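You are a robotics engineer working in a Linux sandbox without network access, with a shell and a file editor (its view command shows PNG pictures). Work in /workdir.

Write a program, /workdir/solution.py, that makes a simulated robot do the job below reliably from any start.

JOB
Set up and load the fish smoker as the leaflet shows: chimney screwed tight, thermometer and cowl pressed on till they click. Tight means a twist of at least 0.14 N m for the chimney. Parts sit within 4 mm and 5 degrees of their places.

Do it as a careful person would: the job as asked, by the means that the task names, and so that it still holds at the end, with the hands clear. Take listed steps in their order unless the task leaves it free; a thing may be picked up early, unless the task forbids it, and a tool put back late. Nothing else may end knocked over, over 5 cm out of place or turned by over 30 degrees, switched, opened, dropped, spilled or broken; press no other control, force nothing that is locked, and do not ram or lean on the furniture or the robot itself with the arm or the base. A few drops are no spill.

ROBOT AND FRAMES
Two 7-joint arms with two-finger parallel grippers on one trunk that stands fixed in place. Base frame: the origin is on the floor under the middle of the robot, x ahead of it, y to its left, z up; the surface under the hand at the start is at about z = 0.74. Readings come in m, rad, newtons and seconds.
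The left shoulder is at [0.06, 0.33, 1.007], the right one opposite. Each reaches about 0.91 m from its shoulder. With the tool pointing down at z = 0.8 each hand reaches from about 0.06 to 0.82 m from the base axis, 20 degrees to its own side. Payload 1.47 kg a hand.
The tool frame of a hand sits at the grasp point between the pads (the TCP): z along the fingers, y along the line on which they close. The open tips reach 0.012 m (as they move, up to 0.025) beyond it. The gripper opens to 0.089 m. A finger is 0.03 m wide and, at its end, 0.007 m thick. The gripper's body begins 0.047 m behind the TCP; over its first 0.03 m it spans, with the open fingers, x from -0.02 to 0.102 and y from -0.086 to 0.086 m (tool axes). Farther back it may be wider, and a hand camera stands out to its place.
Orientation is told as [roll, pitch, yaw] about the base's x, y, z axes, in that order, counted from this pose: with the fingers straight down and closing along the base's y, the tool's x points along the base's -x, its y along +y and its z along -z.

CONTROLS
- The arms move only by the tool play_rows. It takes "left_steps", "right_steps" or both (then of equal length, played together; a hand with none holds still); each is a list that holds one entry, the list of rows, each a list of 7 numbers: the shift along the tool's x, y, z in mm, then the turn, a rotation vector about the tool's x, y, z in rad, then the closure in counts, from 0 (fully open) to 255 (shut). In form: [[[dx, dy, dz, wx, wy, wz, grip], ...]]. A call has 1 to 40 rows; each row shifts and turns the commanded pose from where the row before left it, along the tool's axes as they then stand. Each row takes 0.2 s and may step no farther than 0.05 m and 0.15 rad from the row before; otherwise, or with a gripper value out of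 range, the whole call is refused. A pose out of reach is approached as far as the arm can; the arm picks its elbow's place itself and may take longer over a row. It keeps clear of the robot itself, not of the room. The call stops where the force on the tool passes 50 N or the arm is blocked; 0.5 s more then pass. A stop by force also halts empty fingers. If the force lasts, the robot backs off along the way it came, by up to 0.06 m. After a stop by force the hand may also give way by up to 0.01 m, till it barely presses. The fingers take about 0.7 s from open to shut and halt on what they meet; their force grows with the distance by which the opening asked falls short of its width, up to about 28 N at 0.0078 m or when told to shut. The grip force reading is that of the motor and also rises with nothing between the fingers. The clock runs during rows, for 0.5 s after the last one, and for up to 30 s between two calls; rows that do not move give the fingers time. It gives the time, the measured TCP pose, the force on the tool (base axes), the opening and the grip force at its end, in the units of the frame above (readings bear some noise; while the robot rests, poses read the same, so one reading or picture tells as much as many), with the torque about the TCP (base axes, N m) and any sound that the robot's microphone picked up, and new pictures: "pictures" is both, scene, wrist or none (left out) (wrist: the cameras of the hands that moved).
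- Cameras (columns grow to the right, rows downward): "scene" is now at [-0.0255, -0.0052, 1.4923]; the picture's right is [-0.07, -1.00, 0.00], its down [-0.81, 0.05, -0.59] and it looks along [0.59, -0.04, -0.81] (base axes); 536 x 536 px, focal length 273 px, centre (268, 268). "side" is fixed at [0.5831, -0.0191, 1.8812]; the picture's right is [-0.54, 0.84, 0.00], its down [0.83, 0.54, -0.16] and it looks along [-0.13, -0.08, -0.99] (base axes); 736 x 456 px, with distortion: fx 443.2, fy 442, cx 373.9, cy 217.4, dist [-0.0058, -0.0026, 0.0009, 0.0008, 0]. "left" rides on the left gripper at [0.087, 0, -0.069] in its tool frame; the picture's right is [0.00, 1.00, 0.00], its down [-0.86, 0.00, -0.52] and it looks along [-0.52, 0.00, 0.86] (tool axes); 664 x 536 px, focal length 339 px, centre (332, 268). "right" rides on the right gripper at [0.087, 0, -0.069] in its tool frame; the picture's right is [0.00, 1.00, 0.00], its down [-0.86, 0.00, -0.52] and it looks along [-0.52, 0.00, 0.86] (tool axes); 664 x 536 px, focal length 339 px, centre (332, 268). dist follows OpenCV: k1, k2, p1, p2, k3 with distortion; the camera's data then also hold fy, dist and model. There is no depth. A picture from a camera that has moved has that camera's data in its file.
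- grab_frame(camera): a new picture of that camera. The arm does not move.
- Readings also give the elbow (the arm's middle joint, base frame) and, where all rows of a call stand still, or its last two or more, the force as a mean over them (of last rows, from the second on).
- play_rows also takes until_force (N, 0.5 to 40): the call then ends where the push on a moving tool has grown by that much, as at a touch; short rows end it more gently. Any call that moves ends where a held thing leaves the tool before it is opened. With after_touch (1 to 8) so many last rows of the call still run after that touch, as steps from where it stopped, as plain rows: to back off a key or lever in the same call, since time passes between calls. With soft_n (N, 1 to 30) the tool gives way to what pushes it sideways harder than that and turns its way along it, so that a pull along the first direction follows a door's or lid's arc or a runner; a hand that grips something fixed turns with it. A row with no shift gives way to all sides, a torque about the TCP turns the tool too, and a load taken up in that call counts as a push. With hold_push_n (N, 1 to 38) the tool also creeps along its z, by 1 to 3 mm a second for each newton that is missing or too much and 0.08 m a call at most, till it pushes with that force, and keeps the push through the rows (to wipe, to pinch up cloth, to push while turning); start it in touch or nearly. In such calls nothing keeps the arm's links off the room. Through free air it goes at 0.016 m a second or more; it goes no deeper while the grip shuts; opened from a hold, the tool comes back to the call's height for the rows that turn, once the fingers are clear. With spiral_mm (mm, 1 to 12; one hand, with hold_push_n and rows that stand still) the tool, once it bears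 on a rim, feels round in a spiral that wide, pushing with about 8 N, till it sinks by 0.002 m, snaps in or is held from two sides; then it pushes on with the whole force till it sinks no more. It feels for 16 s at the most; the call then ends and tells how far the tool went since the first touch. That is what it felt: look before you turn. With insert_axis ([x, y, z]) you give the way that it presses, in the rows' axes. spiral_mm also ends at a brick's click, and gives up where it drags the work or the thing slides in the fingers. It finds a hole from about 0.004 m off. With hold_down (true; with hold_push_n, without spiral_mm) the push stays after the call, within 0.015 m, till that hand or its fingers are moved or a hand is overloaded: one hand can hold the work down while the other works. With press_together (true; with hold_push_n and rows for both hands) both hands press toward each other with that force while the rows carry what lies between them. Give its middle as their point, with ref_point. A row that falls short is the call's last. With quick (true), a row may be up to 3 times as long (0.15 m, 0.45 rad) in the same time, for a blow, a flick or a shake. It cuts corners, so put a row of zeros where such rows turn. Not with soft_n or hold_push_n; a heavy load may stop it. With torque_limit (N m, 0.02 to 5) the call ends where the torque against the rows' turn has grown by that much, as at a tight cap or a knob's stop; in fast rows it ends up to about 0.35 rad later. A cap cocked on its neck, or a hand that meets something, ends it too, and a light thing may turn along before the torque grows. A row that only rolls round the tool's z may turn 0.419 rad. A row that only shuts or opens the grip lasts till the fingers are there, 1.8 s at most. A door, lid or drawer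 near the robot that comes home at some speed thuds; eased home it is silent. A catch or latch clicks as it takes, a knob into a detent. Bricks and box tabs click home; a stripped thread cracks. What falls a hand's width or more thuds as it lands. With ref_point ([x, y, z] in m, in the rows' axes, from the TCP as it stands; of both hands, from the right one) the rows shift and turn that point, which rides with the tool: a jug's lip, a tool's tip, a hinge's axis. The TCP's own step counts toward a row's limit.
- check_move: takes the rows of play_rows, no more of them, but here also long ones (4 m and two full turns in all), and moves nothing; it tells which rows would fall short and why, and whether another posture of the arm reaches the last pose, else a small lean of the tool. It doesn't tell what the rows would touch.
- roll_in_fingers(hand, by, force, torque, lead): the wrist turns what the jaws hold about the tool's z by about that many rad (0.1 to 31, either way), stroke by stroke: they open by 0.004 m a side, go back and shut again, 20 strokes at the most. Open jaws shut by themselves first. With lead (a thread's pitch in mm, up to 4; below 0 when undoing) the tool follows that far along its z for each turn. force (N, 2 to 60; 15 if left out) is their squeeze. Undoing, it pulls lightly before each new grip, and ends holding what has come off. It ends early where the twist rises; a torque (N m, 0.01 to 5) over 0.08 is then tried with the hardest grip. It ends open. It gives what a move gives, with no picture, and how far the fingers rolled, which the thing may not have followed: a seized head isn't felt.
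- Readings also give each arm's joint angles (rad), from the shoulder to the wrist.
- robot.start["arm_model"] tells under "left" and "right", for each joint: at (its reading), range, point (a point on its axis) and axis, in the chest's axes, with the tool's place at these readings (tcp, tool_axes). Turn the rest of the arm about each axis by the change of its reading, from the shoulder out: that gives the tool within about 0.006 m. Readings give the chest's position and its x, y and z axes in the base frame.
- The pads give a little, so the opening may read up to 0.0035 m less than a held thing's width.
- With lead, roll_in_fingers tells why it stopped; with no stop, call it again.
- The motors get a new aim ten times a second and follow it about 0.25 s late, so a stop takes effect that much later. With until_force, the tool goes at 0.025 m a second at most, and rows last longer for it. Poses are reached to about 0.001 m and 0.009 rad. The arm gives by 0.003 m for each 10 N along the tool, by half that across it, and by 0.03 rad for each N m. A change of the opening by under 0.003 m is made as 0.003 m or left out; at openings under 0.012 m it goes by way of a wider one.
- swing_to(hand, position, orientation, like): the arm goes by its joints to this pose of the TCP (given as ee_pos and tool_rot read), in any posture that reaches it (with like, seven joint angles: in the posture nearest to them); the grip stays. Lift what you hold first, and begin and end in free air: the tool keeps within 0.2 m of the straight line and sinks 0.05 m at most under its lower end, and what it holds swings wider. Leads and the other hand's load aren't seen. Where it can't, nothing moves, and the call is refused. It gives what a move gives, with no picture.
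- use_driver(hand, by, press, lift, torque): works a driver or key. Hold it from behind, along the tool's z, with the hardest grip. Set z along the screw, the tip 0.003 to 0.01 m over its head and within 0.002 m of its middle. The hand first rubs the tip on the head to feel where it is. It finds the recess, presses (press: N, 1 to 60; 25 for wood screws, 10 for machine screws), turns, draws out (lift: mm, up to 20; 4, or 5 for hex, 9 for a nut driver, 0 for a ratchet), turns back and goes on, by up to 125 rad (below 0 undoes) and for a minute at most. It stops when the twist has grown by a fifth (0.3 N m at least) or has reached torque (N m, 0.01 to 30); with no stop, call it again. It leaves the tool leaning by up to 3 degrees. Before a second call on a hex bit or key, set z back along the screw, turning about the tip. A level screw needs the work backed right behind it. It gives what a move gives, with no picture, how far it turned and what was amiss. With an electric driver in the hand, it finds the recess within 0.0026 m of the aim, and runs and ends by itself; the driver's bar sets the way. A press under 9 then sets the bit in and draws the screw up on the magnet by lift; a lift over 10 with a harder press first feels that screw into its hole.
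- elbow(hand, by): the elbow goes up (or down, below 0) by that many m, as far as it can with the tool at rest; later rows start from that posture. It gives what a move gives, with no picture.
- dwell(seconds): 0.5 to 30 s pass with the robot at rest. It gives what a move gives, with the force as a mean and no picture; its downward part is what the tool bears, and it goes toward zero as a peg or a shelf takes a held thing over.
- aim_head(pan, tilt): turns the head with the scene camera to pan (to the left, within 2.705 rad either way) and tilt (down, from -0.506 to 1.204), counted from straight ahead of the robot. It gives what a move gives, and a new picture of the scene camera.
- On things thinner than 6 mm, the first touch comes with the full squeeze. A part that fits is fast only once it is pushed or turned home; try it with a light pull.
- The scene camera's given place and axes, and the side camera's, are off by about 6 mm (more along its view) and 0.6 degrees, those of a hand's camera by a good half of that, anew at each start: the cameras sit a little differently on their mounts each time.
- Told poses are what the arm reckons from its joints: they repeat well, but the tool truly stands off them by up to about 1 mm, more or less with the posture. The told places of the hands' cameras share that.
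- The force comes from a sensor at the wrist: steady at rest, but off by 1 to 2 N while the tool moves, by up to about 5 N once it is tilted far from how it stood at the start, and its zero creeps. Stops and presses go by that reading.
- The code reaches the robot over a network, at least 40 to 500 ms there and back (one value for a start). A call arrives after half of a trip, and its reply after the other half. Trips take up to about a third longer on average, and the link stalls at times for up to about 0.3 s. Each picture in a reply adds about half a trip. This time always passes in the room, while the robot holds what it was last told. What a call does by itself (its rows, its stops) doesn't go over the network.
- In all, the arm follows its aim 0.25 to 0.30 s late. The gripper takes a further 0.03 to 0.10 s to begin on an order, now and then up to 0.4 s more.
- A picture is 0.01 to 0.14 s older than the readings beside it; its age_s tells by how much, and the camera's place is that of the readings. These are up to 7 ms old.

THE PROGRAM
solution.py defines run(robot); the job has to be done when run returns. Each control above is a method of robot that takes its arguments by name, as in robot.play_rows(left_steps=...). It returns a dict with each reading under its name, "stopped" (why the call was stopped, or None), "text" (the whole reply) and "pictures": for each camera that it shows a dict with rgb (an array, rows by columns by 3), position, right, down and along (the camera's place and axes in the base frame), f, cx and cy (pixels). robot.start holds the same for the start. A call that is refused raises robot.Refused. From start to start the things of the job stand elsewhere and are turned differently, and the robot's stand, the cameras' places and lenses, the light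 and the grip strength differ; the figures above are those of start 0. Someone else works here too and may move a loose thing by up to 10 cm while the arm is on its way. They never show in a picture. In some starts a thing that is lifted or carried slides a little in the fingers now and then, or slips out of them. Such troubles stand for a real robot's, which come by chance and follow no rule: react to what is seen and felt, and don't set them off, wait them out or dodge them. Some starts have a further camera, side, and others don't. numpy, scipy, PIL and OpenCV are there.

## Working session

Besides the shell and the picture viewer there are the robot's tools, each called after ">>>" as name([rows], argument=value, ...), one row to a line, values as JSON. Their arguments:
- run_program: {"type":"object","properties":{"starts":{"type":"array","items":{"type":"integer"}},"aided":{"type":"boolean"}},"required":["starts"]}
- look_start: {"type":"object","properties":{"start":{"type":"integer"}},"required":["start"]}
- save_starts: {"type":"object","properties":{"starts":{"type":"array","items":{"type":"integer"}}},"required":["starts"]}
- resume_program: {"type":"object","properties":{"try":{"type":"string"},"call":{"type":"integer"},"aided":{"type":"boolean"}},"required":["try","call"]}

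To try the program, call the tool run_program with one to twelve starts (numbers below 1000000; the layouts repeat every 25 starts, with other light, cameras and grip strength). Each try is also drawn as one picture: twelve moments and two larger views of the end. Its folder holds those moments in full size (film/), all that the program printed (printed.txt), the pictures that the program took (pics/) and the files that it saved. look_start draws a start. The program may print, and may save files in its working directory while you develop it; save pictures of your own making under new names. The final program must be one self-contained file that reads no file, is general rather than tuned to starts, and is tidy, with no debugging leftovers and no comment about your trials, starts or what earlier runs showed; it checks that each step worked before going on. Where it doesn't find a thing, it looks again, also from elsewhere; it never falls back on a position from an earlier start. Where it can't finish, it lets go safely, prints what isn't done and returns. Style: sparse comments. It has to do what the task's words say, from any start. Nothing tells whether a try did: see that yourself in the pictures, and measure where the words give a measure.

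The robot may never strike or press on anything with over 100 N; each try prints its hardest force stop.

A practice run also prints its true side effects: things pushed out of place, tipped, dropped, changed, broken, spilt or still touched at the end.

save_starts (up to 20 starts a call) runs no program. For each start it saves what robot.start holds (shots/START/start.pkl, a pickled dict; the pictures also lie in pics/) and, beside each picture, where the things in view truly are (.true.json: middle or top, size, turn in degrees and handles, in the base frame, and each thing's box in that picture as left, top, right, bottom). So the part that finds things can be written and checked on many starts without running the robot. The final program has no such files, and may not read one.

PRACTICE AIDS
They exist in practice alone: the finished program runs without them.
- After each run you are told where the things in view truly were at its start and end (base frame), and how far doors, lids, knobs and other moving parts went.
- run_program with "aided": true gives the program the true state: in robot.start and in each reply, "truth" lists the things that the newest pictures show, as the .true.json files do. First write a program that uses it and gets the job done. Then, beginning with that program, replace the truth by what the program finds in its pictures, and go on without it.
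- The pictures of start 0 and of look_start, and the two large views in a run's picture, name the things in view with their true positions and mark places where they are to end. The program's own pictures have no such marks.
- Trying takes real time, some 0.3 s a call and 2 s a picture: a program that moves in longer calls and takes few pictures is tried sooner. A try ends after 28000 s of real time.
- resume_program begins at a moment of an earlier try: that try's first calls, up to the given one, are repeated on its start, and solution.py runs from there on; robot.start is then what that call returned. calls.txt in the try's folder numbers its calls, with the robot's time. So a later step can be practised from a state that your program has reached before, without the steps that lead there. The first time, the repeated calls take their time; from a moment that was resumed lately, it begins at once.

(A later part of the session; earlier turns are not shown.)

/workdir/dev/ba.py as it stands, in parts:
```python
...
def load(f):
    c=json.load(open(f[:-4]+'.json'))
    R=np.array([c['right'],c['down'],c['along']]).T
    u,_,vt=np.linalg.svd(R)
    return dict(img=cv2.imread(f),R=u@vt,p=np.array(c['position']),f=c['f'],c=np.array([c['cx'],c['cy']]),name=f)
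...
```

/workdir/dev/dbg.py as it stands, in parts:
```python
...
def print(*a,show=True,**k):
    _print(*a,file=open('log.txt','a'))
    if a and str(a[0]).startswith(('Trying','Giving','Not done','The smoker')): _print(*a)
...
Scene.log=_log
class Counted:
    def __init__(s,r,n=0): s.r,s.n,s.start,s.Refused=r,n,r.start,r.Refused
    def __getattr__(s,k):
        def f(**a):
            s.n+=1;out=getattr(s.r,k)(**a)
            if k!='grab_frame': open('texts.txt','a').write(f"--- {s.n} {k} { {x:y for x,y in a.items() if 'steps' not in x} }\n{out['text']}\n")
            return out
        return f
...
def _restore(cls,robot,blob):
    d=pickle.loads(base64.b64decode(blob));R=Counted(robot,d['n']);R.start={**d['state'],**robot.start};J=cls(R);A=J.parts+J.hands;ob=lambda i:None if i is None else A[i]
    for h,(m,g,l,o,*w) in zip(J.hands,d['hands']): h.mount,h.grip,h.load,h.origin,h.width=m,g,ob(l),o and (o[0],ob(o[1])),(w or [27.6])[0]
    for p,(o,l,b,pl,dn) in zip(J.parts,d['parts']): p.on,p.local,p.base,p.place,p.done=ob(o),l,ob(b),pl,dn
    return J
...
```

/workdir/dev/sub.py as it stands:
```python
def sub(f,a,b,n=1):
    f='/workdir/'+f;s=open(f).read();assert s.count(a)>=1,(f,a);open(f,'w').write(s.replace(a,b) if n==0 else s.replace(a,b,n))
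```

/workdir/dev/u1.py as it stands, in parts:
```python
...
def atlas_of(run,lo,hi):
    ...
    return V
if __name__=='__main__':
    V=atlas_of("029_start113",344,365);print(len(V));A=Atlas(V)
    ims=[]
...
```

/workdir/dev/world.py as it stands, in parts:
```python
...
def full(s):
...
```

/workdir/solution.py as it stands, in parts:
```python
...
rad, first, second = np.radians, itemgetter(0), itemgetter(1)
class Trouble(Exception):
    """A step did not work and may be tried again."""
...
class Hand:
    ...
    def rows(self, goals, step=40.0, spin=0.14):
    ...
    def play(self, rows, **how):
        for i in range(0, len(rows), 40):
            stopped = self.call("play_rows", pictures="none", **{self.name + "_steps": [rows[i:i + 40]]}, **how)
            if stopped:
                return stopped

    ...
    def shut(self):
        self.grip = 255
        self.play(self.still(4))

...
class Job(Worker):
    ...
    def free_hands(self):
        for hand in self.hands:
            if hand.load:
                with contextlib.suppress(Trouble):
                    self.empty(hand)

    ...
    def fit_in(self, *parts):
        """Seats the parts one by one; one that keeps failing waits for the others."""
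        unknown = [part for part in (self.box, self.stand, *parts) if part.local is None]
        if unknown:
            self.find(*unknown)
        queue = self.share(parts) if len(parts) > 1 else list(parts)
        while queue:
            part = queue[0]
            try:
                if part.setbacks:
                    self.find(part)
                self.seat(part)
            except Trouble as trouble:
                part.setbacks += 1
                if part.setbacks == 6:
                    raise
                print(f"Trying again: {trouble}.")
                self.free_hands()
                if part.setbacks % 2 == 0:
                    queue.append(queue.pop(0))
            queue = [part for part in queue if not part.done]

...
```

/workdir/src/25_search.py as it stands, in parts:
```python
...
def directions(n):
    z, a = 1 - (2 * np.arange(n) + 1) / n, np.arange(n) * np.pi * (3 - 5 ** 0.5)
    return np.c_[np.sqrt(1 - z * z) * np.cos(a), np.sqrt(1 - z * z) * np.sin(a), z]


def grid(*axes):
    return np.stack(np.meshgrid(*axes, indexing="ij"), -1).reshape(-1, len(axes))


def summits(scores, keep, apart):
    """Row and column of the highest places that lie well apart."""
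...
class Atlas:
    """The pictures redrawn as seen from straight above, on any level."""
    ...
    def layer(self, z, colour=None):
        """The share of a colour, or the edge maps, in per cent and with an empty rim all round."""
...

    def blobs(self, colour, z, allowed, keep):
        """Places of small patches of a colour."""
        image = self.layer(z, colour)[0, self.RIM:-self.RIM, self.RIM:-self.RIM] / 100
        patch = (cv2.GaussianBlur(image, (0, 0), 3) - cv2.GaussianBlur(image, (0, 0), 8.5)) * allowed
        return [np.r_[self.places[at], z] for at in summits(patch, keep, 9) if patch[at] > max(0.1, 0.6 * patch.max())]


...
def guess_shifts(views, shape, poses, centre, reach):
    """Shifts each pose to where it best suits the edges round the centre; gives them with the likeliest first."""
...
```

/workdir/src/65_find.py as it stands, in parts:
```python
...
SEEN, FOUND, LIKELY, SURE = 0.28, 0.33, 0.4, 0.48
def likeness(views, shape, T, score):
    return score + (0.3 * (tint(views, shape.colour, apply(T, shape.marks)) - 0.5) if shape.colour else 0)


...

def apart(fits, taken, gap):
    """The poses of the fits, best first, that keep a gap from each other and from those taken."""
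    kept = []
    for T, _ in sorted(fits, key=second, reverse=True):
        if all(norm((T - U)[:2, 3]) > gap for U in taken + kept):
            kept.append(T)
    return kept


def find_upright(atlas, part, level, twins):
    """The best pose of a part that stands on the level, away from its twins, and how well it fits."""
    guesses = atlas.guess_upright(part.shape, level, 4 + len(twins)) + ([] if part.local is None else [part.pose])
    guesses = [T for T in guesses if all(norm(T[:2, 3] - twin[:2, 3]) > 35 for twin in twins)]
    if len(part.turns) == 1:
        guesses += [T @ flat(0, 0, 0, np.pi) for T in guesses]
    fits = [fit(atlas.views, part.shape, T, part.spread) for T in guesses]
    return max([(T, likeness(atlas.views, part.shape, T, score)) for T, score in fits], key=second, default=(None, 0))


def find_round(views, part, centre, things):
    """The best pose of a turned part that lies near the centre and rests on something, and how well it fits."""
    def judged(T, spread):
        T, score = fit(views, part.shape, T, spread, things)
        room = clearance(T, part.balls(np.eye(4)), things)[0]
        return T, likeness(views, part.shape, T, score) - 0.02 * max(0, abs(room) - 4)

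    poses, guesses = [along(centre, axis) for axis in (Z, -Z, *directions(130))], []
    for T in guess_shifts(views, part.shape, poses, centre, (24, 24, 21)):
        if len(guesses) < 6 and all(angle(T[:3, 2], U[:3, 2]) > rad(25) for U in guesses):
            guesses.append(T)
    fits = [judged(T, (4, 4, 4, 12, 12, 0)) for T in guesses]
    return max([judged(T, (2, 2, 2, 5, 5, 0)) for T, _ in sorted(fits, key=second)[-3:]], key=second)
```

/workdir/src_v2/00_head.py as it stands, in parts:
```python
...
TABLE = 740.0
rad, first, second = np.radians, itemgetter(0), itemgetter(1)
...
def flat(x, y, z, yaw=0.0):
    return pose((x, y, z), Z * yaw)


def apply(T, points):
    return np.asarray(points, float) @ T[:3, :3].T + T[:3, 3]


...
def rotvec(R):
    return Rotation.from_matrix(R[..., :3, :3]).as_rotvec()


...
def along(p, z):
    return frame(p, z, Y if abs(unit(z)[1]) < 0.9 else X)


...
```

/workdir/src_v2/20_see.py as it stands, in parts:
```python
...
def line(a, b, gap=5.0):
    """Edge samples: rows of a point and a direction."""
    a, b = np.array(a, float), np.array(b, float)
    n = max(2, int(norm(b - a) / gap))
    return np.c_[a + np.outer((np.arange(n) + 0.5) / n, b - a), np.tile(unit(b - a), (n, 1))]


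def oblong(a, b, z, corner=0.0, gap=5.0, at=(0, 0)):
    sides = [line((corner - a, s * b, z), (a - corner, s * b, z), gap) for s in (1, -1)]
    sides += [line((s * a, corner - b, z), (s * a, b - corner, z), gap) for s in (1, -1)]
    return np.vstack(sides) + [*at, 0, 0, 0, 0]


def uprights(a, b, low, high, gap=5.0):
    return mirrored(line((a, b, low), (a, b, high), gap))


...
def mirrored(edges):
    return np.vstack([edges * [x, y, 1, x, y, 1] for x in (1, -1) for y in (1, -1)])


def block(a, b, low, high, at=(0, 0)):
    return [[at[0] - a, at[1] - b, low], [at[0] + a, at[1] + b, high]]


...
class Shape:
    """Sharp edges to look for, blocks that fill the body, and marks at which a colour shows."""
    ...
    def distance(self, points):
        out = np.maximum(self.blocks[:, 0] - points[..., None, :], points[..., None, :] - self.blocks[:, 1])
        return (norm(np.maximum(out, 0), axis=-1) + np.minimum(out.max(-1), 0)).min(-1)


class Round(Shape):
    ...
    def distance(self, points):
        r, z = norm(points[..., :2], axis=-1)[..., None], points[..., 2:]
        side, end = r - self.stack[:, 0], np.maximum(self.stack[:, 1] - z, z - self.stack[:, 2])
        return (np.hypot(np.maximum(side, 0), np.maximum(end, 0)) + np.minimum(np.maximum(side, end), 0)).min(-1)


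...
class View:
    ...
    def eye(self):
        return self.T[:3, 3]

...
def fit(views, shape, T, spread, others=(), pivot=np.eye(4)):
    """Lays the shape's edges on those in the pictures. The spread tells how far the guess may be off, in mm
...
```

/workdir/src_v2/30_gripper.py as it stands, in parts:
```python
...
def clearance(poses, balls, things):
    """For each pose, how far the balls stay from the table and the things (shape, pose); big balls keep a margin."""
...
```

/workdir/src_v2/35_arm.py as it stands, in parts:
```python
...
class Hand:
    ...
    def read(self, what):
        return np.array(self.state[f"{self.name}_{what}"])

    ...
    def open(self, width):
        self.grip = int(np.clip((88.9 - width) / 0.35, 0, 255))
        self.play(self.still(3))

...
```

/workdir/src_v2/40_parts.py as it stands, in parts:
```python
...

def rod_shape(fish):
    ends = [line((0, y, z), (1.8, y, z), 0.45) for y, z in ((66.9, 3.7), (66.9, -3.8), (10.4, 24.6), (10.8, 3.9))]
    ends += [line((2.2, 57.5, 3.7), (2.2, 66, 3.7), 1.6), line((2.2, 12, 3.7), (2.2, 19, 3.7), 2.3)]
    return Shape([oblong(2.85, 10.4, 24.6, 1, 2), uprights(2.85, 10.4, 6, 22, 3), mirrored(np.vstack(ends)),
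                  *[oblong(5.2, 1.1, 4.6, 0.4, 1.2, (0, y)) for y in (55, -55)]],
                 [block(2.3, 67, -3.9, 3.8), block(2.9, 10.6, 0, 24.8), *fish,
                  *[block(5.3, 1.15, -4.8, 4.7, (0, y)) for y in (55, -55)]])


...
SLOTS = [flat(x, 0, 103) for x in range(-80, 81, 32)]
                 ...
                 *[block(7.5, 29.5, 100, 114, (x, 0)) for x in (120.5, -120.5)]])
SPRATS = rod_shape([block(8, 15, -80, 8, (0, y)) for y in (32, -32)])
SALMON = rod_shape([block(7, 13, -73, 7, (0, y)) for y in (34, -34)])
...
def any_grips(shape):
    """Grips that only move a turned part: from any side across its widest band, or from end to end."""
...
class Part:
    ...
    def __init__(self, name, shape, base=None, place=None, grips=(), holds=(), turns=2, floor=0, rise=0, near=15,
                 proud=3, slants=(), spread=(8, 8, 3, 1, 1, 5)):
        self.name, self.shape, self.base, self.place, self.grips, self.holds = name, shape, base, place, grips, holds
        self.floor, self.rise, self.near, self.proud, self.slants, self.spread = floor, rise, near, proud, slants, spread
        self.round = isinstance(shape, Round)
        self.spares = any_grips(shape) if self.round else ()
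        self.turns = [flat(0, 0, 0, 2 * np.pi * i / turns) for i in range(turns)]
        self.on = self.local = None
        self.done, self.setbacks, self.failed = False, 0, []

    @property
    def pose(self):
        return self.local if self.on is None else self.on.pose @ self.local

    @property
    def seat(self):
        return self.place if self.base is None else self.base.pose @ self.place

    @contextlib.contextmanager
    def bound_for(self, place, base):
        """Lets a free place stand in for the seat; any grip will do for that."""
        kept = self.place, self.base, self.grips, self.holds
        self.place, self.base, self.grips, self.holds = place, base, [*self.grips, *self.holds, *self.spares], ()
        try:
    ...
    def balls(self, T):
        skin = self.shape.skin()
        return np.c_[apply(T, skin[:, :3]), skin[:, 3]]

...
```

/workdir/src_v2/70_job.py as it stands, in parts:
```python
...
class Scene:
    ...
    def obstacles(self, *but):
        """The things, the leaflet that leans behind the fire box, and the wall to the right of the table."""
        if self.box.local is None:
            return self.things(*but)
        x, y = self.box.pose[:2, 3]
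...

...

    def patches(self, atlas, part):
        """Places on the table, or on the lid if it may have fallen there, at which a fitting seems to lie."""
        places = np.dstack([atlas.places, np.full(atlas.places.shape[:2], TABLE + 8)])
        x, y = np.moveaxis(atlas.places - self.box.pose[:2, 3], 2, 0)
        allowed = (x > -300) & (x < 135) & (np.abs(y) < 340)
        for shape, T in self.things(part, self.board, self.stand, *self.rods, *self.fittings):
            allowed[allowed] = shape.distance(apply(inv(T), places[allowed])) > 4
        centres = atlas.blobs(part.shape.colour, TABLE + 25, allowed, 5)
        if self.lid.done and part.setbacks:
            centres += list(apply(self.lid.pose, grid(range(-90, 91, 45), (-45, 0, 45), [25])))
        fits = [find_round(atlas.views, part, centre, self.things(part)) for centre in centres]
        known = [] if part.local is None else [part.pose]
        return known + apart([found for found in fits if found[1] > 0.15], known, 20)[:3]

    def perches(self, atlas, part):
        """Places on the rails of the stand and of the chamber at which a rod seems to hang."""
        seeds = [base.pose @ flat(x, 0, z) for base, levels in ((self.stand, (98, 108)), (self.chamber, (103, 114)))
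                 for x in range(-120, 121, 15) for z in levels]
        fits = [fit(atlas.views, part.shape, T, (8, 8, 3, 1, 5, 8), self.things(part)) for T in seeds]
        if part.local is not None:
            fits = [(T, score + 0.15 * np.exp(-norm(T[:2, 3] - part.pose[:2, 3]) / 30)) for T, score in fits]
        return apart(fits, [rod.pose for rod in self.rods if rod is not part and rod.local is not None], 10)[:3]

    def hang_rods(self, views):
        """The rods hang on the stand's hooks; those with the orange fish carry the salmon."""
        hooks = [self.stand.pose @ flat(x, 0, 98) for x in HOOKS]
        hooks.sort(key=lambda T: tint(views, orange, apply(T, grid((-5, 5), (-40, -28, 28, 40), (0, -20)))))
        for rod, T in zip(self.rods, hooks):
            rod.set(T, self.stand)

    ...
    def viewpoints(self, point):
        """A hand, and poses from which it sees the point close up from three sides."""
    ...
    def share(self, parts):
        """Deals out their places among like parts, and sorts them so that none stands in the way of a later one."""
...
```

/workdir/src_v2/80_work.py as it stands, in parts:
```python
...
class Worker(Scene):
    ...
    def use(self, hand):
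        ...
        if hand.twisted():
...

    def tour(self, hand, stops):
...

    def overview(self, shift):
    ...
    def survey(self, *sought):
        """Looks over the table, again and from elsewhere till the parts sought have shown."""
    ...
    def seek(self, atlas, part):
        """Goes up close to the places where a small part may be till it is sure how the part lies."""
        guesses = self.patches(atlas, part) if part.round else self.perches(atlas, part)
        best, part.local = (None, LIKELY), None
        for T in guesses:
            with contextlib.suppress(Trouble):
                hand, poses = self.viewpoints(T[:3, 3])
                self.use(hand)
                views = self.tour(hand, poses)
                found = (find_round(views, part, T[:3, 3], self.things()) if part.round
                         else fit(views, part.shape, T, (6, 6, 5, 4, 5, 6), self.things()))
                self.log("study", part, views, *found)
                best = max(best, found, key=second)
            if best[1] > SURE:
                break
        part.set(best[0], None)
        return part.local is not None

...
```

View /workdir/pics/a.png

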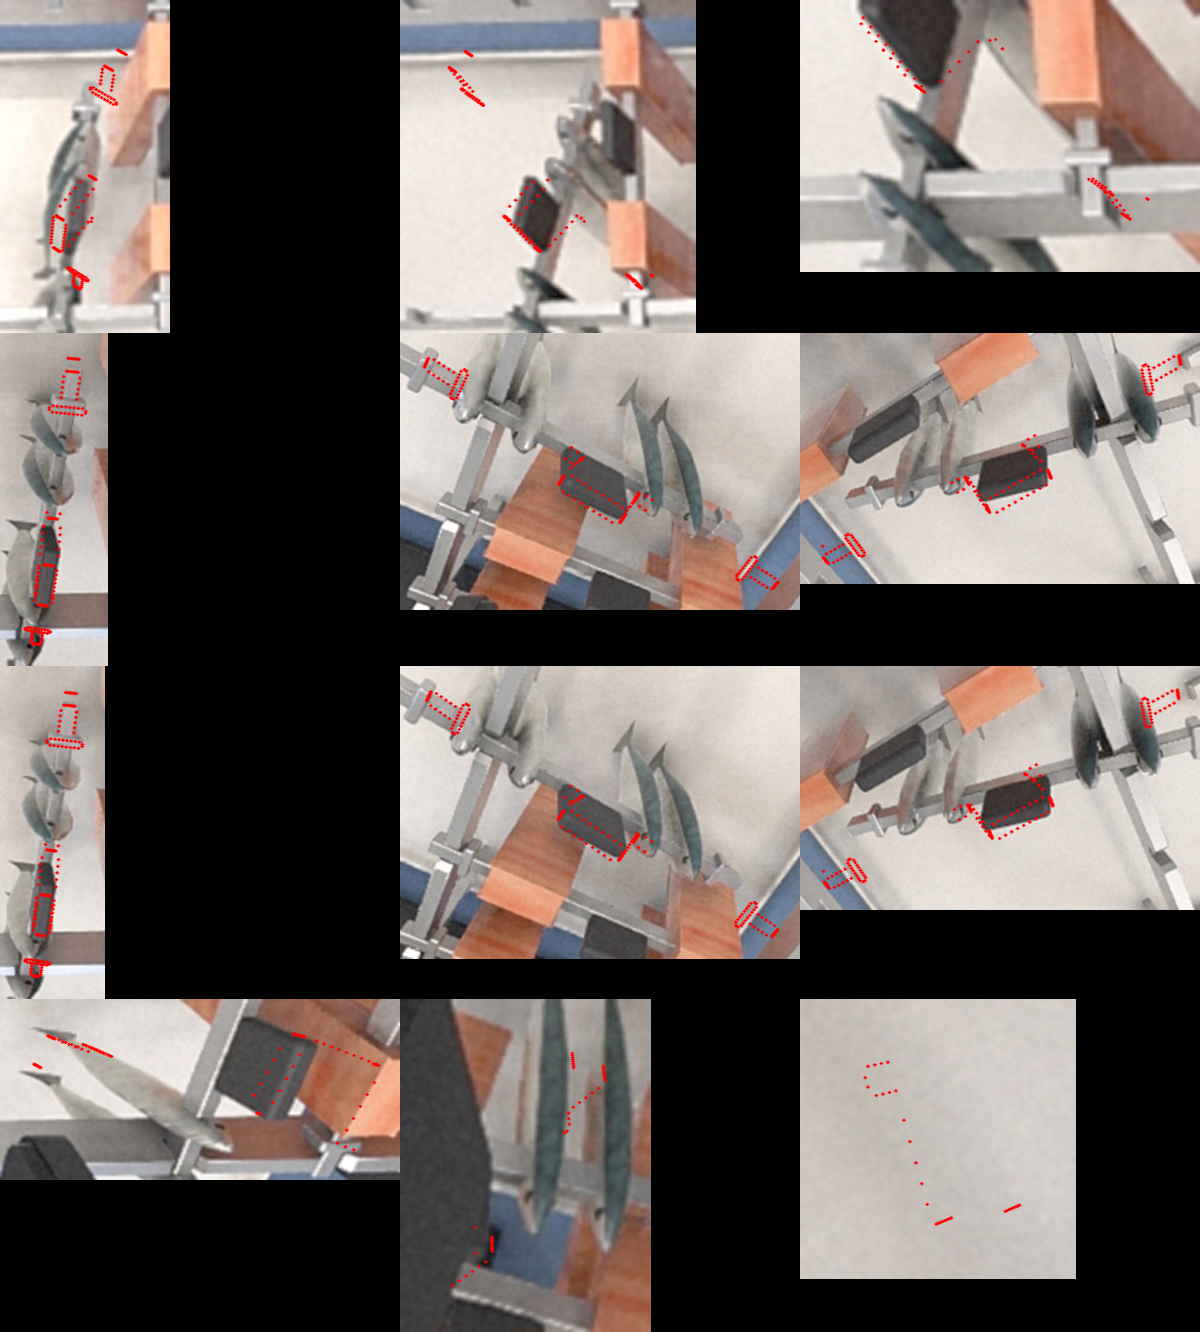

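```bash
cd /workdir && cat > /tmp/ed8.py <<'E'
exec(open('/workdir/dev/sub.py').read())
sub('src/25_search.py','''    def blobs(self, colour, z, allowed, keep):
        """Places of small patches of a colour."""
        image = self.layer(z, colour)[0, self.RIM:-self.RIM, self.RIM:-self.RIM] / 100
        patch = (cv2.GaussianBlur(image, (0, 0), 3) - cv2.GaussianBlur(image, (0, 0), 8.5)) * allowed
        return [np.r_[self.places[at], z] for at in summits(patch, keep, 9) if patch[at] > max(0.1, 0.6 * patch.max())]
''','''    def blobs(self, colour, size, levels, allowed):
        """Places of patches of a colour and size, within what is allowed on each level."""
        images = [self.layer(z, colour)[0, self.RIM:-self.RIM, self.RIM:-self.RIM] / 100 for z in levels]
        patches = np.array([cv2.GaussianBlur(image, (0, 0), size / 12) - cv2.GaussianBlur(image, (0, 0), size / 4.25)
                            for image in images]) * allowed
        best, level = patches.max(0), np.take(levels, patches.argmax(0))
        return [np.r_[self.places[at], level[at]] for at in summits(best, 5, 9) if best[at] > max(0.1, 0.6 * best.max())]
''')
sub('src/40_parts.py','''def rod_shape(fish):
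    ends = [line((0, y, z), (1.8, y, z), 0.45) for y, z in ((66.9, 3.7), (66.9, -3.8), (10.4, 24.6), (10.8, 3.9))]
    ends += [line((2.2, 57.5, 3.7), (2.2, 66, 3.7), 1.6), line((2.2, 12, 3.7), (2.2, 19, 3.7), 2.3)]
    return Shape([oblong(2.85, 10.4, 24.6, 1, 2), uprights(2.85, 10.4, 6, 22, 3), mirrored(np.vstack(ends)),
                  *[oblong(5.2, 1.1, 4.6, 0.4, 1.2, (0, y)) for y in (55, -55)]],
                 [block(2.3, 67, -3.9, 3.8), block(2.9, 10.6, 0, 24.8), *fish,
                  *[block(5.3, 1.15, -4.8, 4.7, (0, y)) for y in (55, -55)]])
''','''def rod_shape(fish):
    ends = [line((0, y, z), (1.8, y, z), 0.45) for y, z in ((66.9, 3.7), (66.9, -3.8), (10.4, 24.6), (10.8, 3.9))]
    ends += [line((2.2, 57.5, 3.7), (2.2, 66, 3.7), 1.6), line((2.2, 12, 3.7), (2.2, 19, 3.7), 2.3)]
    return Shape([*TAB_EDGES, mirrored(np.vstack(ends)), *[oblong(5.2, 1.1, 4.6, 0.4, 1.2, (0, y)) for y in (55, -55)]],
                 [*TAB.blocks, *fish, *[block(5.3, 1.15, -4.8, 4.7, (0, y)) for y in (55, -55)]],
                 black, grid([0], (-6, 0, 6), (9, 14, 19)))
''')
sub('src/40_parts.py','''SPRATS = rod_shape''','''TAB_EDGES = oblong(2.85, 10.4, 24.6, 1, 2), uprights(2.85, 10.4, 6, 22, 3)
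TAB = Shape([*TAB_EDGES, *[mirrored(line((2.2, 1, z), (2.2, 19, z), 3)) for z in (3.7, -3.8)]],
            [block(2.3, 67, -3.9, 3.8), block(2.9, 10.6, 0, 24.8)])
SPRATS = rod_shape''')
sub('src/40_parts.py','''        self.spares = any_grips(shape) if self.round else ()
''','''        self.spares = any_grips(shape) if self.round else ()
        self.core = pose() if self.round else pose(14 * Z)
''')
s=open('src/65_find.py').read()
s=s[:s.index('def find_round')]+'''def find_loose(views, part, centre, things):
    """The best pose of a fitting, or of a rod with its tab, near the centre where it rests on something; and its fit."""
    def judged(T, mm, degrees):
        T, score = fit(views, part.shape, T, (mm, mm, mm, degrees, degrees, degrees * (not part.round)), things, part.core)
        room = clearance(T, part.balls(np.eye(4)), things)[0]
        return T, likeness(views, part.shape, T, score) - 0.02 * max(0, abs(room) - 4)

    poses = [along(centre, axis) for axis in (Z, -Z, *directions(130))]
    if part.round:
        poses, keep = guess_shifts(views, part.shape, poses, centre, (24, 24, 21)), 6
    else:
        poses = [T @ flat(0, 0, 0, spin) @ inv(part.core) for T in poses if T[2, 2] > -0.3 for spin in rad(range(0, 180, 18))]
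        poses, keep = guess_shifts(views, TAB, poses, centre, (15, 15, 15)), 14
    guesses = []
    for T in poses:
        if len(guesses) < keep and all(norm(rotvec(inv(U) @ T @ part.turns), axis=1).min() > rad(26) for U in guesses):
            guesses.append(T)
    fits = sorted([judged(T, 4, 12) for T in guesses], key=second)
    return max([judged(T, 2, 5) for T, _ in fits[-3:]], key=second)
'''
open('src/65_find.py','w').write(s)
s=open('src/70_job.py').read()
a,b=s.index('    def patches('),s.index('    def hang_rods')
s=s[:a]+'''    def patches(self, atlas, part):
        """Places at which the colour of a fitting shows on the table, or that of a rod's tab at any height."""
        x, y = np.moveaxis(atlas.places - self.box.pose[:2, 3], 2, 0)
        if part.round:
            size, levels, near = 36, [TABLE + 25], (x > -300) & (x < 135) & (np.abs(y) < 340)
            things = self.things(part, self.board, self.stand, *self.rods, *self.fittings)
        else:
            size, levels, near = 16, TABLE + np.arange(12, 160, 16), (x > -250) & (x < 200) & (np.abs(y - 150) < 370)
            things = self.obstacles(part, self.stand)
        allowed = np.array([near] * len(levels))
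        for (mask, z), (shape, T) in itertools.product(zip(allowed, levels), things):
            places = np.c_[atlas.places[mask], np.full(mask.sum(), z - size / 2)]
            mask[mask] = shape.distance(apply(inv(T), places)) > 4
        return atlas.blobs(part.shape.colour, size, levels, allowed)

    def suspects(self, atlas, part):
        """Poses in which a small part may lie: the last known one, then the likeliest in the overview.
        One that was dropped may also lie on the smoker, where its colour does not stand out."""
        centres = self.patches(atlas, part)
        if part.setbacks and not part.round:
            centres += [(self.chamber.pose @ slot @ part.core)[:3, 3] for slot in SLOTS]
        elif part.setbacks and self.lid.done:
            centres += list(apply(self.lid.pose, grid(range(-90, 91, 45), (-45, 0, 45), [25])))
        fits = [find_loose(atlas.views, part, centre, self.things(part)) for centre in centres]
        known = [] if part.local is None else [part.pose]
        return known + apart([found for found in fits if found[1] > 0.15], known, 20)[:3]

'''+s[b:]
open('src/70_job.py','w').write(s)
sub('src/80_work.py','''        guesses = self.patches(atlas, part) if part.round else self.perches(atlas, part)
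        best, part.local = (None, LIKELY), None
        for T in guesses:
            with contextlib.suppress(Trouble):
                hand, poses = self.viewpoints(T[:3, 3])
                self.use(hand)
                views = self.tour(hand, poses)
                found = (find_round(views, part, T[:3, 3], self.things()) if part.round
                         else fit(views, part.shape, T, (6, 6, 5, 4, 5, 6), self.things()))
''','''        centres = [(T @ part.core)[:3, 3] for T in self.suspects(atlas, part)]
        best, part.local = (None, LIKELY), None
        for centre in centres:
            with contextlib.suppress(Trouble):
                hand, poses = self.viewpoints(centre)
                self.use(hand)
                views = self.tour(hand, poses)
                found = find_loose(views, part, centre, self.things())
''')
E
python /tmp/ed8.py && cat > dev/u3.py <<'E'
from u1 import *
def scene_at(run,ck):
    import base64
    G={};exec(open('/workdir/dev/dbg.py').read().split('class Counted')[1].join(['import pickle,base64,traceback\nclass Counted','']).split('_seat,')[0],globals())
    class R: start=pickle.load(open('/workdir/shots/0/start.pkl','rb'));Refused=Exception
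    d=open(glob.glob(f'/workdir/runs/{run}/ck_{ck}*')[0],'rb').read();R.start={**R.start,**pickle.loads(d)['state']}
    return _restore(Job,R,base64.b64encode(d))
if __name__=='__main__':
    J=scene_at('029_start113','497');p=[r for r in J.sprats if not r.done][0];p.setbacks=1
    F=fits(29,113)
    for lo,hi in ((344,365),(415,440),(483,502)):
        A=Atlas(atlas_of('029_start113',lo,hi));t0=time.time();print(np.array(J.patches(A,p)).tolist(),time.time()-t0)
        for c in J.patches(A,p)+[(J.chamber.pose @ slot @ p.core)[:3, 3] for slot in SLOTS]:
            T,s=find_loose(A.views,p,c,J.things(p));print('  ',c,T[:3,3],T[:3,2],round(s,2),round(time.time()-t0))
    for k in (68,70,81,63,66,73,74):
        T,s=find_loose(F[k]['views'],p,(F[k]['T']@p.core)[:3,3] if k not in(68,70,81) else np.array([663,225,848.]),J.things(p));print(k,T[:3,3],T[:3,2],round(s,2))
E
python dev/u3.py
```

```text
[[663.0, 225.0, 848.0], [507.0, 99.0, 752.0], [720.0, 174.0, 768.0], [492.0, -51.0, 800.0], [432.0, 300.0, 896.0]] 4.553867816925049
   [663. 225. 848.] [663.22 222.09 832.14] [0.12 0.16 0.98] 0.48 16
   [507.  99. 752.] [495.84 114.75 752.33] [-0.02 -1.   -0.09] 0.14 30
   [720. 174. 768.] [725.95 177.27 760.76] [ 0.06  0.99 -0.13] 0.39 38
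   [492. -51. 800.] [475.06 -50.52 777.99] [ 0.97  0.22 -0.04] 0.41 53
   [432. 300. 896.] [435.31 299.29 881.19] [0.2  0.48 0.85] -0.48 60
   [622.98  40.93 901.35] [639.86  38.1  915.38] [-0.13 -0.99  0.01] 0.34 71
   [623.06   8.93 901.14] [620.38 -22.67 918.67] [ 0.05  0.99 -0.11] 0.33 82
   [623.13 -23.07 900.92] [624.39 -22.04 885.03] [-0.01 -0.02  1.  ] 0.63 93
   [623.21 -55.07 900.71] [625.16 -55.17 884.37] [-0.    0.01  1.  ] 0.62 103
   [623.28 -87.07 900.5 ] [617.07 -73.17 889.18] [ 0.98  0.2  -0.03] 0.37 113
   [ 623.36 -119.07  900.29] [ 624.69 -118.63  885.34] [-0.01 -0.    1.  ] 0.7 124
[[666.0, 225.0, 848.0], [573.0, -36.0, 896.0], [675.0, 165.0, 880.0], [489.0, -48.0, 800.0], [714.0, 174.0, 800.0]] 4.371245384216309
   [666. 225. 848.] [655.89 231.26 843.43] [ 0.86 -0.14 -0.48] 0.48 14
   [573. -36. 896.] [552.27 -53.28 907.07] [0.98 0.01 0.21] 0.5 23
   [675. 165. 880.] [675.32 166.41 869.14] [ 0.24 -0.03  0.97] 0.31 30
   [489. -48. 800.] [493.36 -32.2  778.1 ] [-0.99  0.03 -0.13] 0.45 42
   [714. 174. 800.] [711.36 149.74 813.58] [ 0.88  0.4  -0.24] 0.32 49
   [622.98  40.93 901.35] [621.92  77.81 910.22] [-0.04 -1.    0.05] 0.41 55
   [623.06   8.93 901.14] [630.86  32.63 893.79] [-0.   -0.94 -0.35] 0.43 61
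   [623.13 -23.07 900.92] [629.19 -47.   920.75] [-0.1   0.95 -0.3 ] 0.45 66
   [623.21 -55.07 900.71] [625.54 -55.78 885.82] [-0.    0.02  1.  ] 0.65 72
   [623.28 -87.07 900.5 ] [643.14 -94.67 872.75] [-0.2   0.89  0.41] 0.46 79
   [ 623.36 -119.07  900.29] [ 625.11 -118.71  885.56] [-0.01  0.04  1.  ] 0.66 85
[[666.0, 225.0, 848.0], [684.0, 162.0, 880.0], [396.0, -171.0, 752.0], [507.0, 99.0, 752.0], [696.0, 198.0, 832.0]] 3.536848306655884
   [666. 225. 848.] [661.72 225.7  831.9 ] [ 0.27 -0.    0.96] 0.56 13
   [684. 162. 880.] [676.78 171.72 882.28] [-0.08  0.15  0.99] 0.27 20
   [ 396. -171.  752.] [ 379.89 -189.94  758.42] [ 0.91 -0.   -0.41] -0.01 26
   [507.  99. 752.] [487.86 113.58 755.97] [-0.09 -0.98 -0.2 ] 0.18 36
   [696. 198. 832.] [691.1  191.08 838.82] [-0.    0.02  1.  ] 0.62 43
   [622.98  40.93 901.35] [601.06  71.11 914.66] [ 0.25 -0.96 -0.12] 0.32 53
   [623.06   8.93 901.14] [626.65 -14.66 896.18] [ 0.97  0.22 -0.08] 0.4 62
   [623.13 -23.07 900.92] [624.04 -23.16 885.92] [-0.    0.01  1.  ] 0.66 70
   [623.21 -55.07 900.71] [624.9  -55.61 886.13] [-0.   -0.01  1.  ] 0.65 78
   [623.28 -87.07 900.5 ] [619.89 -58.81 912.07] [ 0.21 -0.96  0.17] 0.36 87
   [ 623.36 -119.07  900.29] [ 624.42 -118.97  885.89] [-0. -0.  1.] 0.63 97
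68 [660.48 223.05 830.81] [0.22 0.03 0.97] 0.56
70 [660.31 223.37 830.68] [0.23 0.02 0.97] 0.56
81 [660.27 223.59 830.68] [ 0.23 -0.    0.97] 0.56
63 [683.88 383.02 876.22] [ 0.99  0.06 -0.14] 0.1
66 [689.4  188.91 837.02] [-0.    0.01  1.  ] 0.58
73 [624.24 -59.79 892.87] [-0.1  -0.26  0.96] 0.44
74 [ 623.71 -119.31  886.66] [-0.  0.  1.] 0.72
```

```bash
cd /workdir && cat > /tmp/ed9.py <<'E'
exec(open('/workdir/dev/sub.py').read())
s=open('src/70_job.py').read()
a,b=s.index('    def suspects('),s.index('    def hang_rods')
s=s[:a]+'''    def suspects(self, atlas, part):
        """Places at which a small part may lie, the last known one first.
        One that was dropped may also lie on the smoker, where its colour does not stand out."""
        centres = self.patches(atlas, part)
        if part.round:
            if part.setbacks and self.lid.done:
                centres += list(apply(self.lid.pose, grid(range(-90, 91, 45), (-45, 0, 45), [25])))
            fits = sorted([find_loose(atlas.views, part, centre, self.things(part)) for centre in centres], key=second, reverse=True)
            centres = [T[:3, 3] for T, score in fits if score > 0.15]
        else:
            centres += [(self.chamber.pose @ slot @ part.core)[:3, 3] for slot in SLOTS]
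        kept = [] if part.local is None else [part.centre]
        taken = [rod.centre for rod in self.rods if rod.local is not None]
        for centre in centres:
            if all(norm(centre - other) > 18 for other in kept + taken):
                kept.append(centre)
        return kept[:4 if part.round else 8]

'''+s[b:]
open('src/70_job.py','w').write(s)
s=open('src/65_find.py').read()
a,b=s.index('def apart('),s.index('def find_upright')
open('src/65_find.py','w').write(s[:a]+s[b:])
sub('src/65_find.py','''        return T, likeness(views, part.shape, T, score) - 0.02 * max(0, abs(room) - 4)
''','''        taken = any(norm(((U - T) @ part.core)[:3, 3]) < 14 for shape, U in things if shape in (SPRATS, SALMON))
        return T, likeness(views, part.shape, T, score) - 0.02 * max(0, abs(room) - 4) - taken
''')
sub('src/40_parts.py','''    @property
    def seat(self):''','''    @property
    def centre(self):
        return (self.pose @ self.core)[:3, 3]

    @property
    def seat(self):''')
sub('src/80_work.py','''        centres = [(T @ part.core)[:3, 3] for T in self.suspects(atlas, part)]
''','''        centres = self.suspects(atlas, part)
''')
E
python /tmp/ed9.py && cat > dev/drop.py <<'E'

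# ---- drop tests
import os
_rng=[None];_follow=Hand.follow
def _f(h,path):
    p=h.load
    if p is not None and getattr(p,'drops',0)>0 and not getattr(h,'busy',0):
        p.drops-=1;k=int(_rng[0].integers(*ROWS));rows=h.rows(path)[:k+3];g=int((88.9-h.opening-9)/.35)
        for r in rows[k:]: r[6]=g
        z0=h.pose[:3,3];h.play(rows);h.shut();print('DROP',p.name,'row',k,'from',z0,'hand now',h.pose[:3,3],h.state['sounds'])
        raise Trouble('dropped on purpose')
    _follow(h,path)
Hand.follow=_f
def _tr(J,p):
    T=J.state.get('truth') or []
    for u in T:
        if u['name']==p.name and (p.local is None or norm(np.array(u['centre'])*1000-p.pose[:3,3])<45): print('   truth',u['name'],u['centre'],'yaw',u['yaw'],'tilt',u.get('tilt'))
_find=Job.find
def _fd(J,*P):
    try: _find(J,*P)
    finally:
        for p in P:
            print('FOUND',p.name,None if p.local is None else (p.pose[:3,3],p.pose[:3,2].round(2).tolist()));_tr(J,p)
Job.find=_fd
_pic=Hand.picture
def _pc(h):
    r=h.robot.grab_frame(camera=h.name);h.state['truth']=r.get('truth');return r['pictures'][h.name],h.pose
Hand.picture=_pc
def _try(J,*P):
    for p in (J.share(list(P)) if len(P)>1 else P):
        p.drops=NDROP.get(p.name,0)
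        try: J.fit_in(p);print('RESULT ok',p.name,p.setbacks)
        except Trouble as t: print('RESULT FAIL',p.name,t);J.free_hands()
def _rods(J):
    _rng[0]=np.random.default_rng(int(J.hands[0].pose[0,3]*10))
    J.survey(*J.large);J.fit_in(J.chamber);_try(J,*J.sprats);_try(J,*J.salmon)
E
cat > dev/dropR.py <<'E'
ROWS=(2,9);NDROP={'sprat rod':1,'salmon rod':1};Job.assemble=_rods
E
./mk.sh dev/dbg.py dev/drop.py dev/dropR.py && sed -i 's/if part.setbacks == 6:/if part.setbacks == 3:/' solution.py
```

```text
(no output)
```

>>> run_program(starts=[200,203,206,210], aided=true)

```text
start 200: the program ran to its end; ended at 2340 s after 989 calls; force stops 0; side effects: fs rod1 on the floor; fs rod5 was dropped, not set down; fs rod4 was dropped, not set down; fs rod1 was dropped, not set down; fs rod2 was dropped, not set down; picture: runs/030_start200/film.png
truly, at the start (base frame, m): fire box middle [0.561, -0.093, 0.767], turned -97.0 degrees; drip plate middle [0.417, 0.32, 0.766], turned 142.0 degrees; smoke chamber middle [0.598, -0.393, 0.811], turned -90.0 degrees; wood chip pan middle [0.407, 0.116, 0.755], turned -89.0 degrees; wood chip pan middle [0.489, 0.118, 0.755], turned -89.0 degrees; sprat rod middle [0.612, 0.302, 0.81], turned -89.0 degrees; salmon rod middle [0.614, 0.138, 0.814], turned -89.0 degrees; sprat rod middle [0.612, 0.261, 0.81], turned -89.0 degrees; sprat rod middle [0.613, 0.22, 0.81], turned -89.0 degrees; salmon rod middle [0.615, 0.097, 0.814], turned -89.0 degrees; sprat rod middle [0.613, 0.179, 0.81], turned -89.0 degrees; smoker lid middle [0.426, -0.394, 0.764], turned -90.0 degrees; thermometer middle [0.46, 0.035, 0.767], turned 42.0 degrees; chimney middle [0.324, -0.076, 0.757], turned -18.0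 degrees; chimney cowl middle [0.338, -0.155, 0.762], turned -176.0 degrees; fittings holder middle [0.384, -0.087, 0.763], turned -93.0 degrees
truly, at the end (base frame, m): fire box middle [0.561, -0.093, 0.767], turned -97.0 degrees; drip plate middle [0.416, 0.321, 0.766], turned 142.0 degrees; smoke chamber middle [0.561, -0.092, 0.852], turned -97.0 degrees; wood chip pan middle [0.407, 0.117, 0.755], turned -89.0 degrees; wood chip pan middle [0.489, 0.119, 0.755], turned -89.0 degrees; sprat rod middle [0.61, 0.304, 0.81], turned -89.0 degrees; salmon rod middle [0.377, 0.06, 0.008], turned 96.0 degrees; sprat rod middle [0.595, 0.206, 0.754], turned 122.0 degrees; sprat rod middle [0.563, -0.076, 0.86], turned -97.0 degrees; salmon rod middle [0.556, -0.139, 0.864], turned 83.0 degrees; sprat rod middle [0.597, 0.039, 0.796], turned -107.0 degrees; smoker lid middle [0.426, -0.394, 0.764], turned -90.0 degrees; thermometer middle [0.455, 0.022, 0.762], turned 47.0 degrees; chimney middle [0.324, -0.076, 0.757], turned -18.0 degrees; chimney cowl middle [0.338, -0.155, 0.762], turned -176.0 degrees; smoker tray middle [0.511, -0.394, 0.746], turned -90.0 degrees
Trying again: dropped on purpose.
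Trying again: no grip takes the sprat rod to its place.
Trying again: dropped on purpose.
Trying again: no grip takes the sprat rod to its place.
Trying again: dropped on purpose.
Trying again: no grip takes the sprat rod to its place.
Trying again: no grip takes the sprat rod to its place.
Trying again: dropped on purpose.
Trying again: no grip takes the salmon rod to its place.
Trying again: dropped on purpose.
Trying again: no grip takes the salmon rod to its place.
Not done: wood chip pan, wood chip pan, drip plate, smoker lid, sprat rod, sprat rod, sprat rod, salmon rod, chimney, thermometer, chimney cowl

start 203: the program ran to its end; ended at 1810 s after 752 calls; force stops 0; side effects: none; picture: runs/030_start203/film.png
truly, at the start (base frame, m): fire box middle [0.639, -0.196, 0.767], turned -92.0 degrees; drip plate middle [0.496, 0.237, 0.766], turned 180.0 degrees; smoke chamber middle [0.683, -0.496, 0.811], turned -86.0 degrees; wood chip pan middle [0.485, 0.017, 0.755], turned -89.0 degrees; wood chip pan middle [0.567, 0.018, 0.755], turned -89.0 degrees; sprat rod middle [0.69, 0.202, 0.81], turned -89.0 degrees; salmon rod middle [0.692, 0.038, 0.814], turned -89.0 degrees; sprat rod middle [0.69, 0.161, 0.81], turned -89.0 degrees; sprat rod middle [0.691, 0.12, 0.81], turned -89.0 degrees; salmon rod middle [0.692, -0.003, 0.814], turned -89.0 degrees; sprat rod middle [0.691, 0.079, 0.81], turned -89.0 degrees; smoker lid middle [0.511, -0.507, 0.764], turned -86.0 degrees; thermometer middle [0.476, -0.122, 0.778], turned -90.0 degrees; chimney middle [0.494, -0.197, 0.769], turned 115.0 degrees; chimney cowl middle [0.485, -0.305, 0.761], turned 82.0 degrees; fittings holder middle [0.476, -0.19, 0.763], turned -90.0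 degrees
truly, at the end (base frame, m): fire box middle [0.639, -0.196, 0.767], turned -92.0 degrees; drip plate middle [0.497, 0.236, 0.766], turned 180.0 degrees; smoke chamber middle [0.639, -0.196, 0.852], turned -92.0 degrees; wood chip pan middle [0.481, 0.009, 0.755], turned -91.0 degrees; wood chip pan middle [0.567, 0.018, 0.755], turned -89.0 degrees; sprat rod middle [0.69, 0.202, 0.81], turned -89.0 degrees; salmon rod middle [0.637, -0.244, 0.864], turned -92.0 degrees; sprat rod middle [0.447, 0.091, 0.756], turned 178.0 degrees; sprat rod middle [0.69, 0.12, 0.81], turned -89.0 degrees; salmon rod middle [0.692, -0.003, 0.814], turned -89.0 degrees; sprat rod middle [0.637, -0.276, 0.86], turned -92.0 degrees; smoker lid middle [0.511, -0.507, 0.764], turned -86.0 degrees; thermometer middle [0.476, -0.122, 0.778], turned -90.0 degrees; chimney middle [0.494, -0.197, 0.769], turned 115.0 degrees; chimney cowl middle [0.485, -0.305, 0.761], turned 82.0 degrees
Trying again: dropped on purpose.
Trying again: no grip takes the sprat rod to its place.
Trying again: no grip takes the sprat rod to its place.
Trying again: no grip takes the sprat rod to its place.
Trying again: no grip takes the sprat rod to its place.
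Trying again: no grip takes the sprat rod to its place.
Trying again: dropped on purpose.
Trying again: no grip takes the salmon rod to its place.
Trying again: no grip takes the salmon rod to its place.
Trying again: dropped on purpose.
Not done: wood chip pan, wood chip pan, drip plate, smoker lid, sprat rod, sprat rod, sprat rod, salmon rod, chimney, thermometer, chimney cowl

start 206: the program ran to its end; ended at 2264 s after 1100 calls; force stops 0; side effects: fs rod2 was dropped, not set down; fs rod1 was dropped, not set down; fs rod4 was dropped, not set down; picture: runs/030_start206/film.png
truly, at the start (base frame, m): fire box middle [0.564, -0.114, 0.767], turned 180.0 degrees; drip plate middle [0.4, 0.213, 0.765], turned 30.0 degrees; smoke chamber middle [0.603, -0.46, 0.811], turned -90.0 degrees; wood chip pan middle [0.383, 0.08, 0.755], turned -88.0 degrees; wood chip pan middle [0.465, 0.083, 0.755], turned -88.0 degrees; sprat rod middle [0.583, 0.27, 0.81], turned -88.0 degrees; salmon rod middle [0.589, 0.106, 0.814], turned -88.0 degrees; sprat rod middle [0.585, 0.229, 0.81], turned -88.0 degrees; sprat rod middle [0.586, 0.188, 0.81], turned -88.0 degrees; salmon rod middle [0.59, 0.065, 0.814], turned -88.0 degrees; sprat rod middle [0.588, 0.147, 0.81], turned -88.0 degrees; smoker lid middle [0.431, -0.462, 0.764], turned -90.0 degrees; thermometer middle [0.353, -0.003, 0.767], turned 39.0 degrees; chimney middle [0.337, -0.138, 0.769], turned -72.0 degrees; chimney cowl middle [0.352, -0.208, 0.766], turned -88.0 degrees; fittings holder middle [0.35, -0.14, 0.763], turned -88.0 degrees
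truly, at the end (base frame, m): fire box middle [0.564, -0.114, 0.767], turned 180.0 degrees; drip plate middle [0.39, 0.213, 0.765], turned 30.0 degrees; smoke chamber middle [0.564, -0.115, 0.852], turned 0.0 degrees; wood chip pan middle [0.373, 0.08, 0.755], turned -88.0 degrees; wood chip pan middle [0.455, 0.084, 0.755], turned -88.0 degrees; sprat rod middle [0.485, -0.114, 0.86], turned 180.0 degrees; salmon rod middle [0.53, -0.013, 0.786], turned -96.0 degrees; sprat rod middle [0.549, -0.116, 0.86], turned 180.0 degrees; sprat rod middle [0.58, -0.115, 0.86], turned 0.0 degrees; salmon rod middle [0.612, -0.115, 0.864], turned -1.0 degrees; sprat rod middle [0.644, -0.116, 0.86], turned 0.0 degrees; smoker lid middle [0.431, -0.462, 0.764], turned -90.0 degrees; thermometer middle [0.349, -0.005, 0.767], turned 49.0 degrees; chimney middle [0.337, -0.138, 0.769], turned -72.0 degrees; chimney cowl middle [0.352, -0.208, 0.766], turned -88.0 degrees; smoker tray middle [0.516, -0.461, 0.746], turned -90.0 degrees
Trying again: dropped on purpose.
Trying again: dropped on purpose.
Trying again: dropped on purpose.
Trying again: the sprat rod is not where it was.
Trying again: dropped on purpose.
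Trying again: dropped on purpose.
Trying again: no grip takes the salmon rod to its place.
Trying again: dropped on purpose.
Not done: wood chip pan, wood chip pan, drip plate, smoker lid, salmon rod, chimney, thermometer, chimney cowl

start 210: the program ran to its end; ended at 4602 s after 2104 calls; force stops 0; side effects: fs rod3 on the floor; fs rod2 was dropped, not set down; fs rod3 was dropped, not set down; picture: runs/030_start210/film.png
truly, at the start (base frame, m): fire box middle [0.527, -0.091, 0.767], turned -101.0 degrees; drip plate middle [0.433, 0.294, 0.765], turned -105.0 degrees; smoke chamber middle [0.621, -0.407, 0.811], turned -90.0 degrees; wood chip pan middle [0.397, 0.123, 0.755], turned -90.0 degrees; wood chip pan middle [0.489, 0.142, 0.755], turned 90.0 degrees; sprat rod middle [0.604, 0.306, 0.81], turned -90.0 degrees; salmon rod middle [0.604, 0.142, 0.814], turned -90.0 degrees; sprat rod middle [0.604, 0.265, 0.81], turned -90.0 degrees; sprat rod middle [0.604, 0.224, 0.81], turned -90.0 degrees; salmon rod middle [0.604, 0.101, 0.814], turned -90.0 degrees; sprat rod middle [0.604, 0.183, 0.81], turned -90.0 degrees; smoker lid middle [0.449, -0.406, 0.764], turned -90.0 degrees; thermometer middle [0.376, -0.022, 0.778], turned -90.0 degrees; chimney middle [0.376, -0.09, 0.778], turned -90.0 degrees; chimney cowl middle [0.337, -0.193, 0.761], turned -143.0 degrees; fittings holder middle [0.376, -0.09, 0.763], turned -90.0 degrees
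truly, at the end (base frame, m): fire box middle [0.527, -0.091, 0.767], turned -101.0 degrees; drip plate middle [0.636, 0.433, 0.763], turned -86.0 degrees; smoke chamber middle [0.527, -0.092, 0.852], turned 79.0 degrees; wood chip pan middle [0.508, 0.178, 0.756], turned -122.0 degrees; wood chip pan middle [0.561, 0.15, 0.756], turned 58.0 degrees; sprat rod middle [0.959, 0.385, 0.75], turned 122.0 degrees; salmon rod middle [0.712, 0.097, 0.814], turned -124.0 degrees; sprat rod middle [0.803, 0.23, 0.759], turned -58.0 degrees; sprat rod middle [0.363, 0.397, 0.062], turned 70.0 degrees; salmon rod middle [0.69, 0.062, 0.814], turned -124.0 degrees; sprat rod middle [0.513, -0.17, 0.86], turned -101.0 degrees; smoker lid middle [0.449, -0.406, 0.764], turned -90.0 degrees; thermometer middle [0.376, -0.022, 0.778], turned -90.0 degrees; chimney middle [0.376, -0.09, 0.778], turned -90.0 degrees; chimney cowl middle [0.337, -0.193, 0.761], turned -143.0 degrees; smoker tray middle [0.534, -0.406, 0.746], turned -90.0 degrees
Trying again: dropped on purpose.
Trying again: dropped on purpose.
Trying again: no grip takes the sprat rod to its place.
Trying again: dropped on purpose.
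Trying again: the left hand was held up: stopped in row 4 (left hand): the held thing left the tool; the commanded pose is now the measured one.
Trying again: no grip takes the sprat rod to its place.
Trying again: no grip takes the sprat rod to its place.
Trying again: no grip takes the salmon rod to its place.
Trying again: no grip takes the salmon rod to its place.
Trying again: no grip takes the salmon rod to its place.
Trying again: no grip takes the salmon rod to its place.
Not done: wood chip pan, wood chip pan, drip plate, smoker lid, sprat rod, sprat rod, sprat rod, salmon rod, salmon rod, chimney, thermometer, chimney cowl
```

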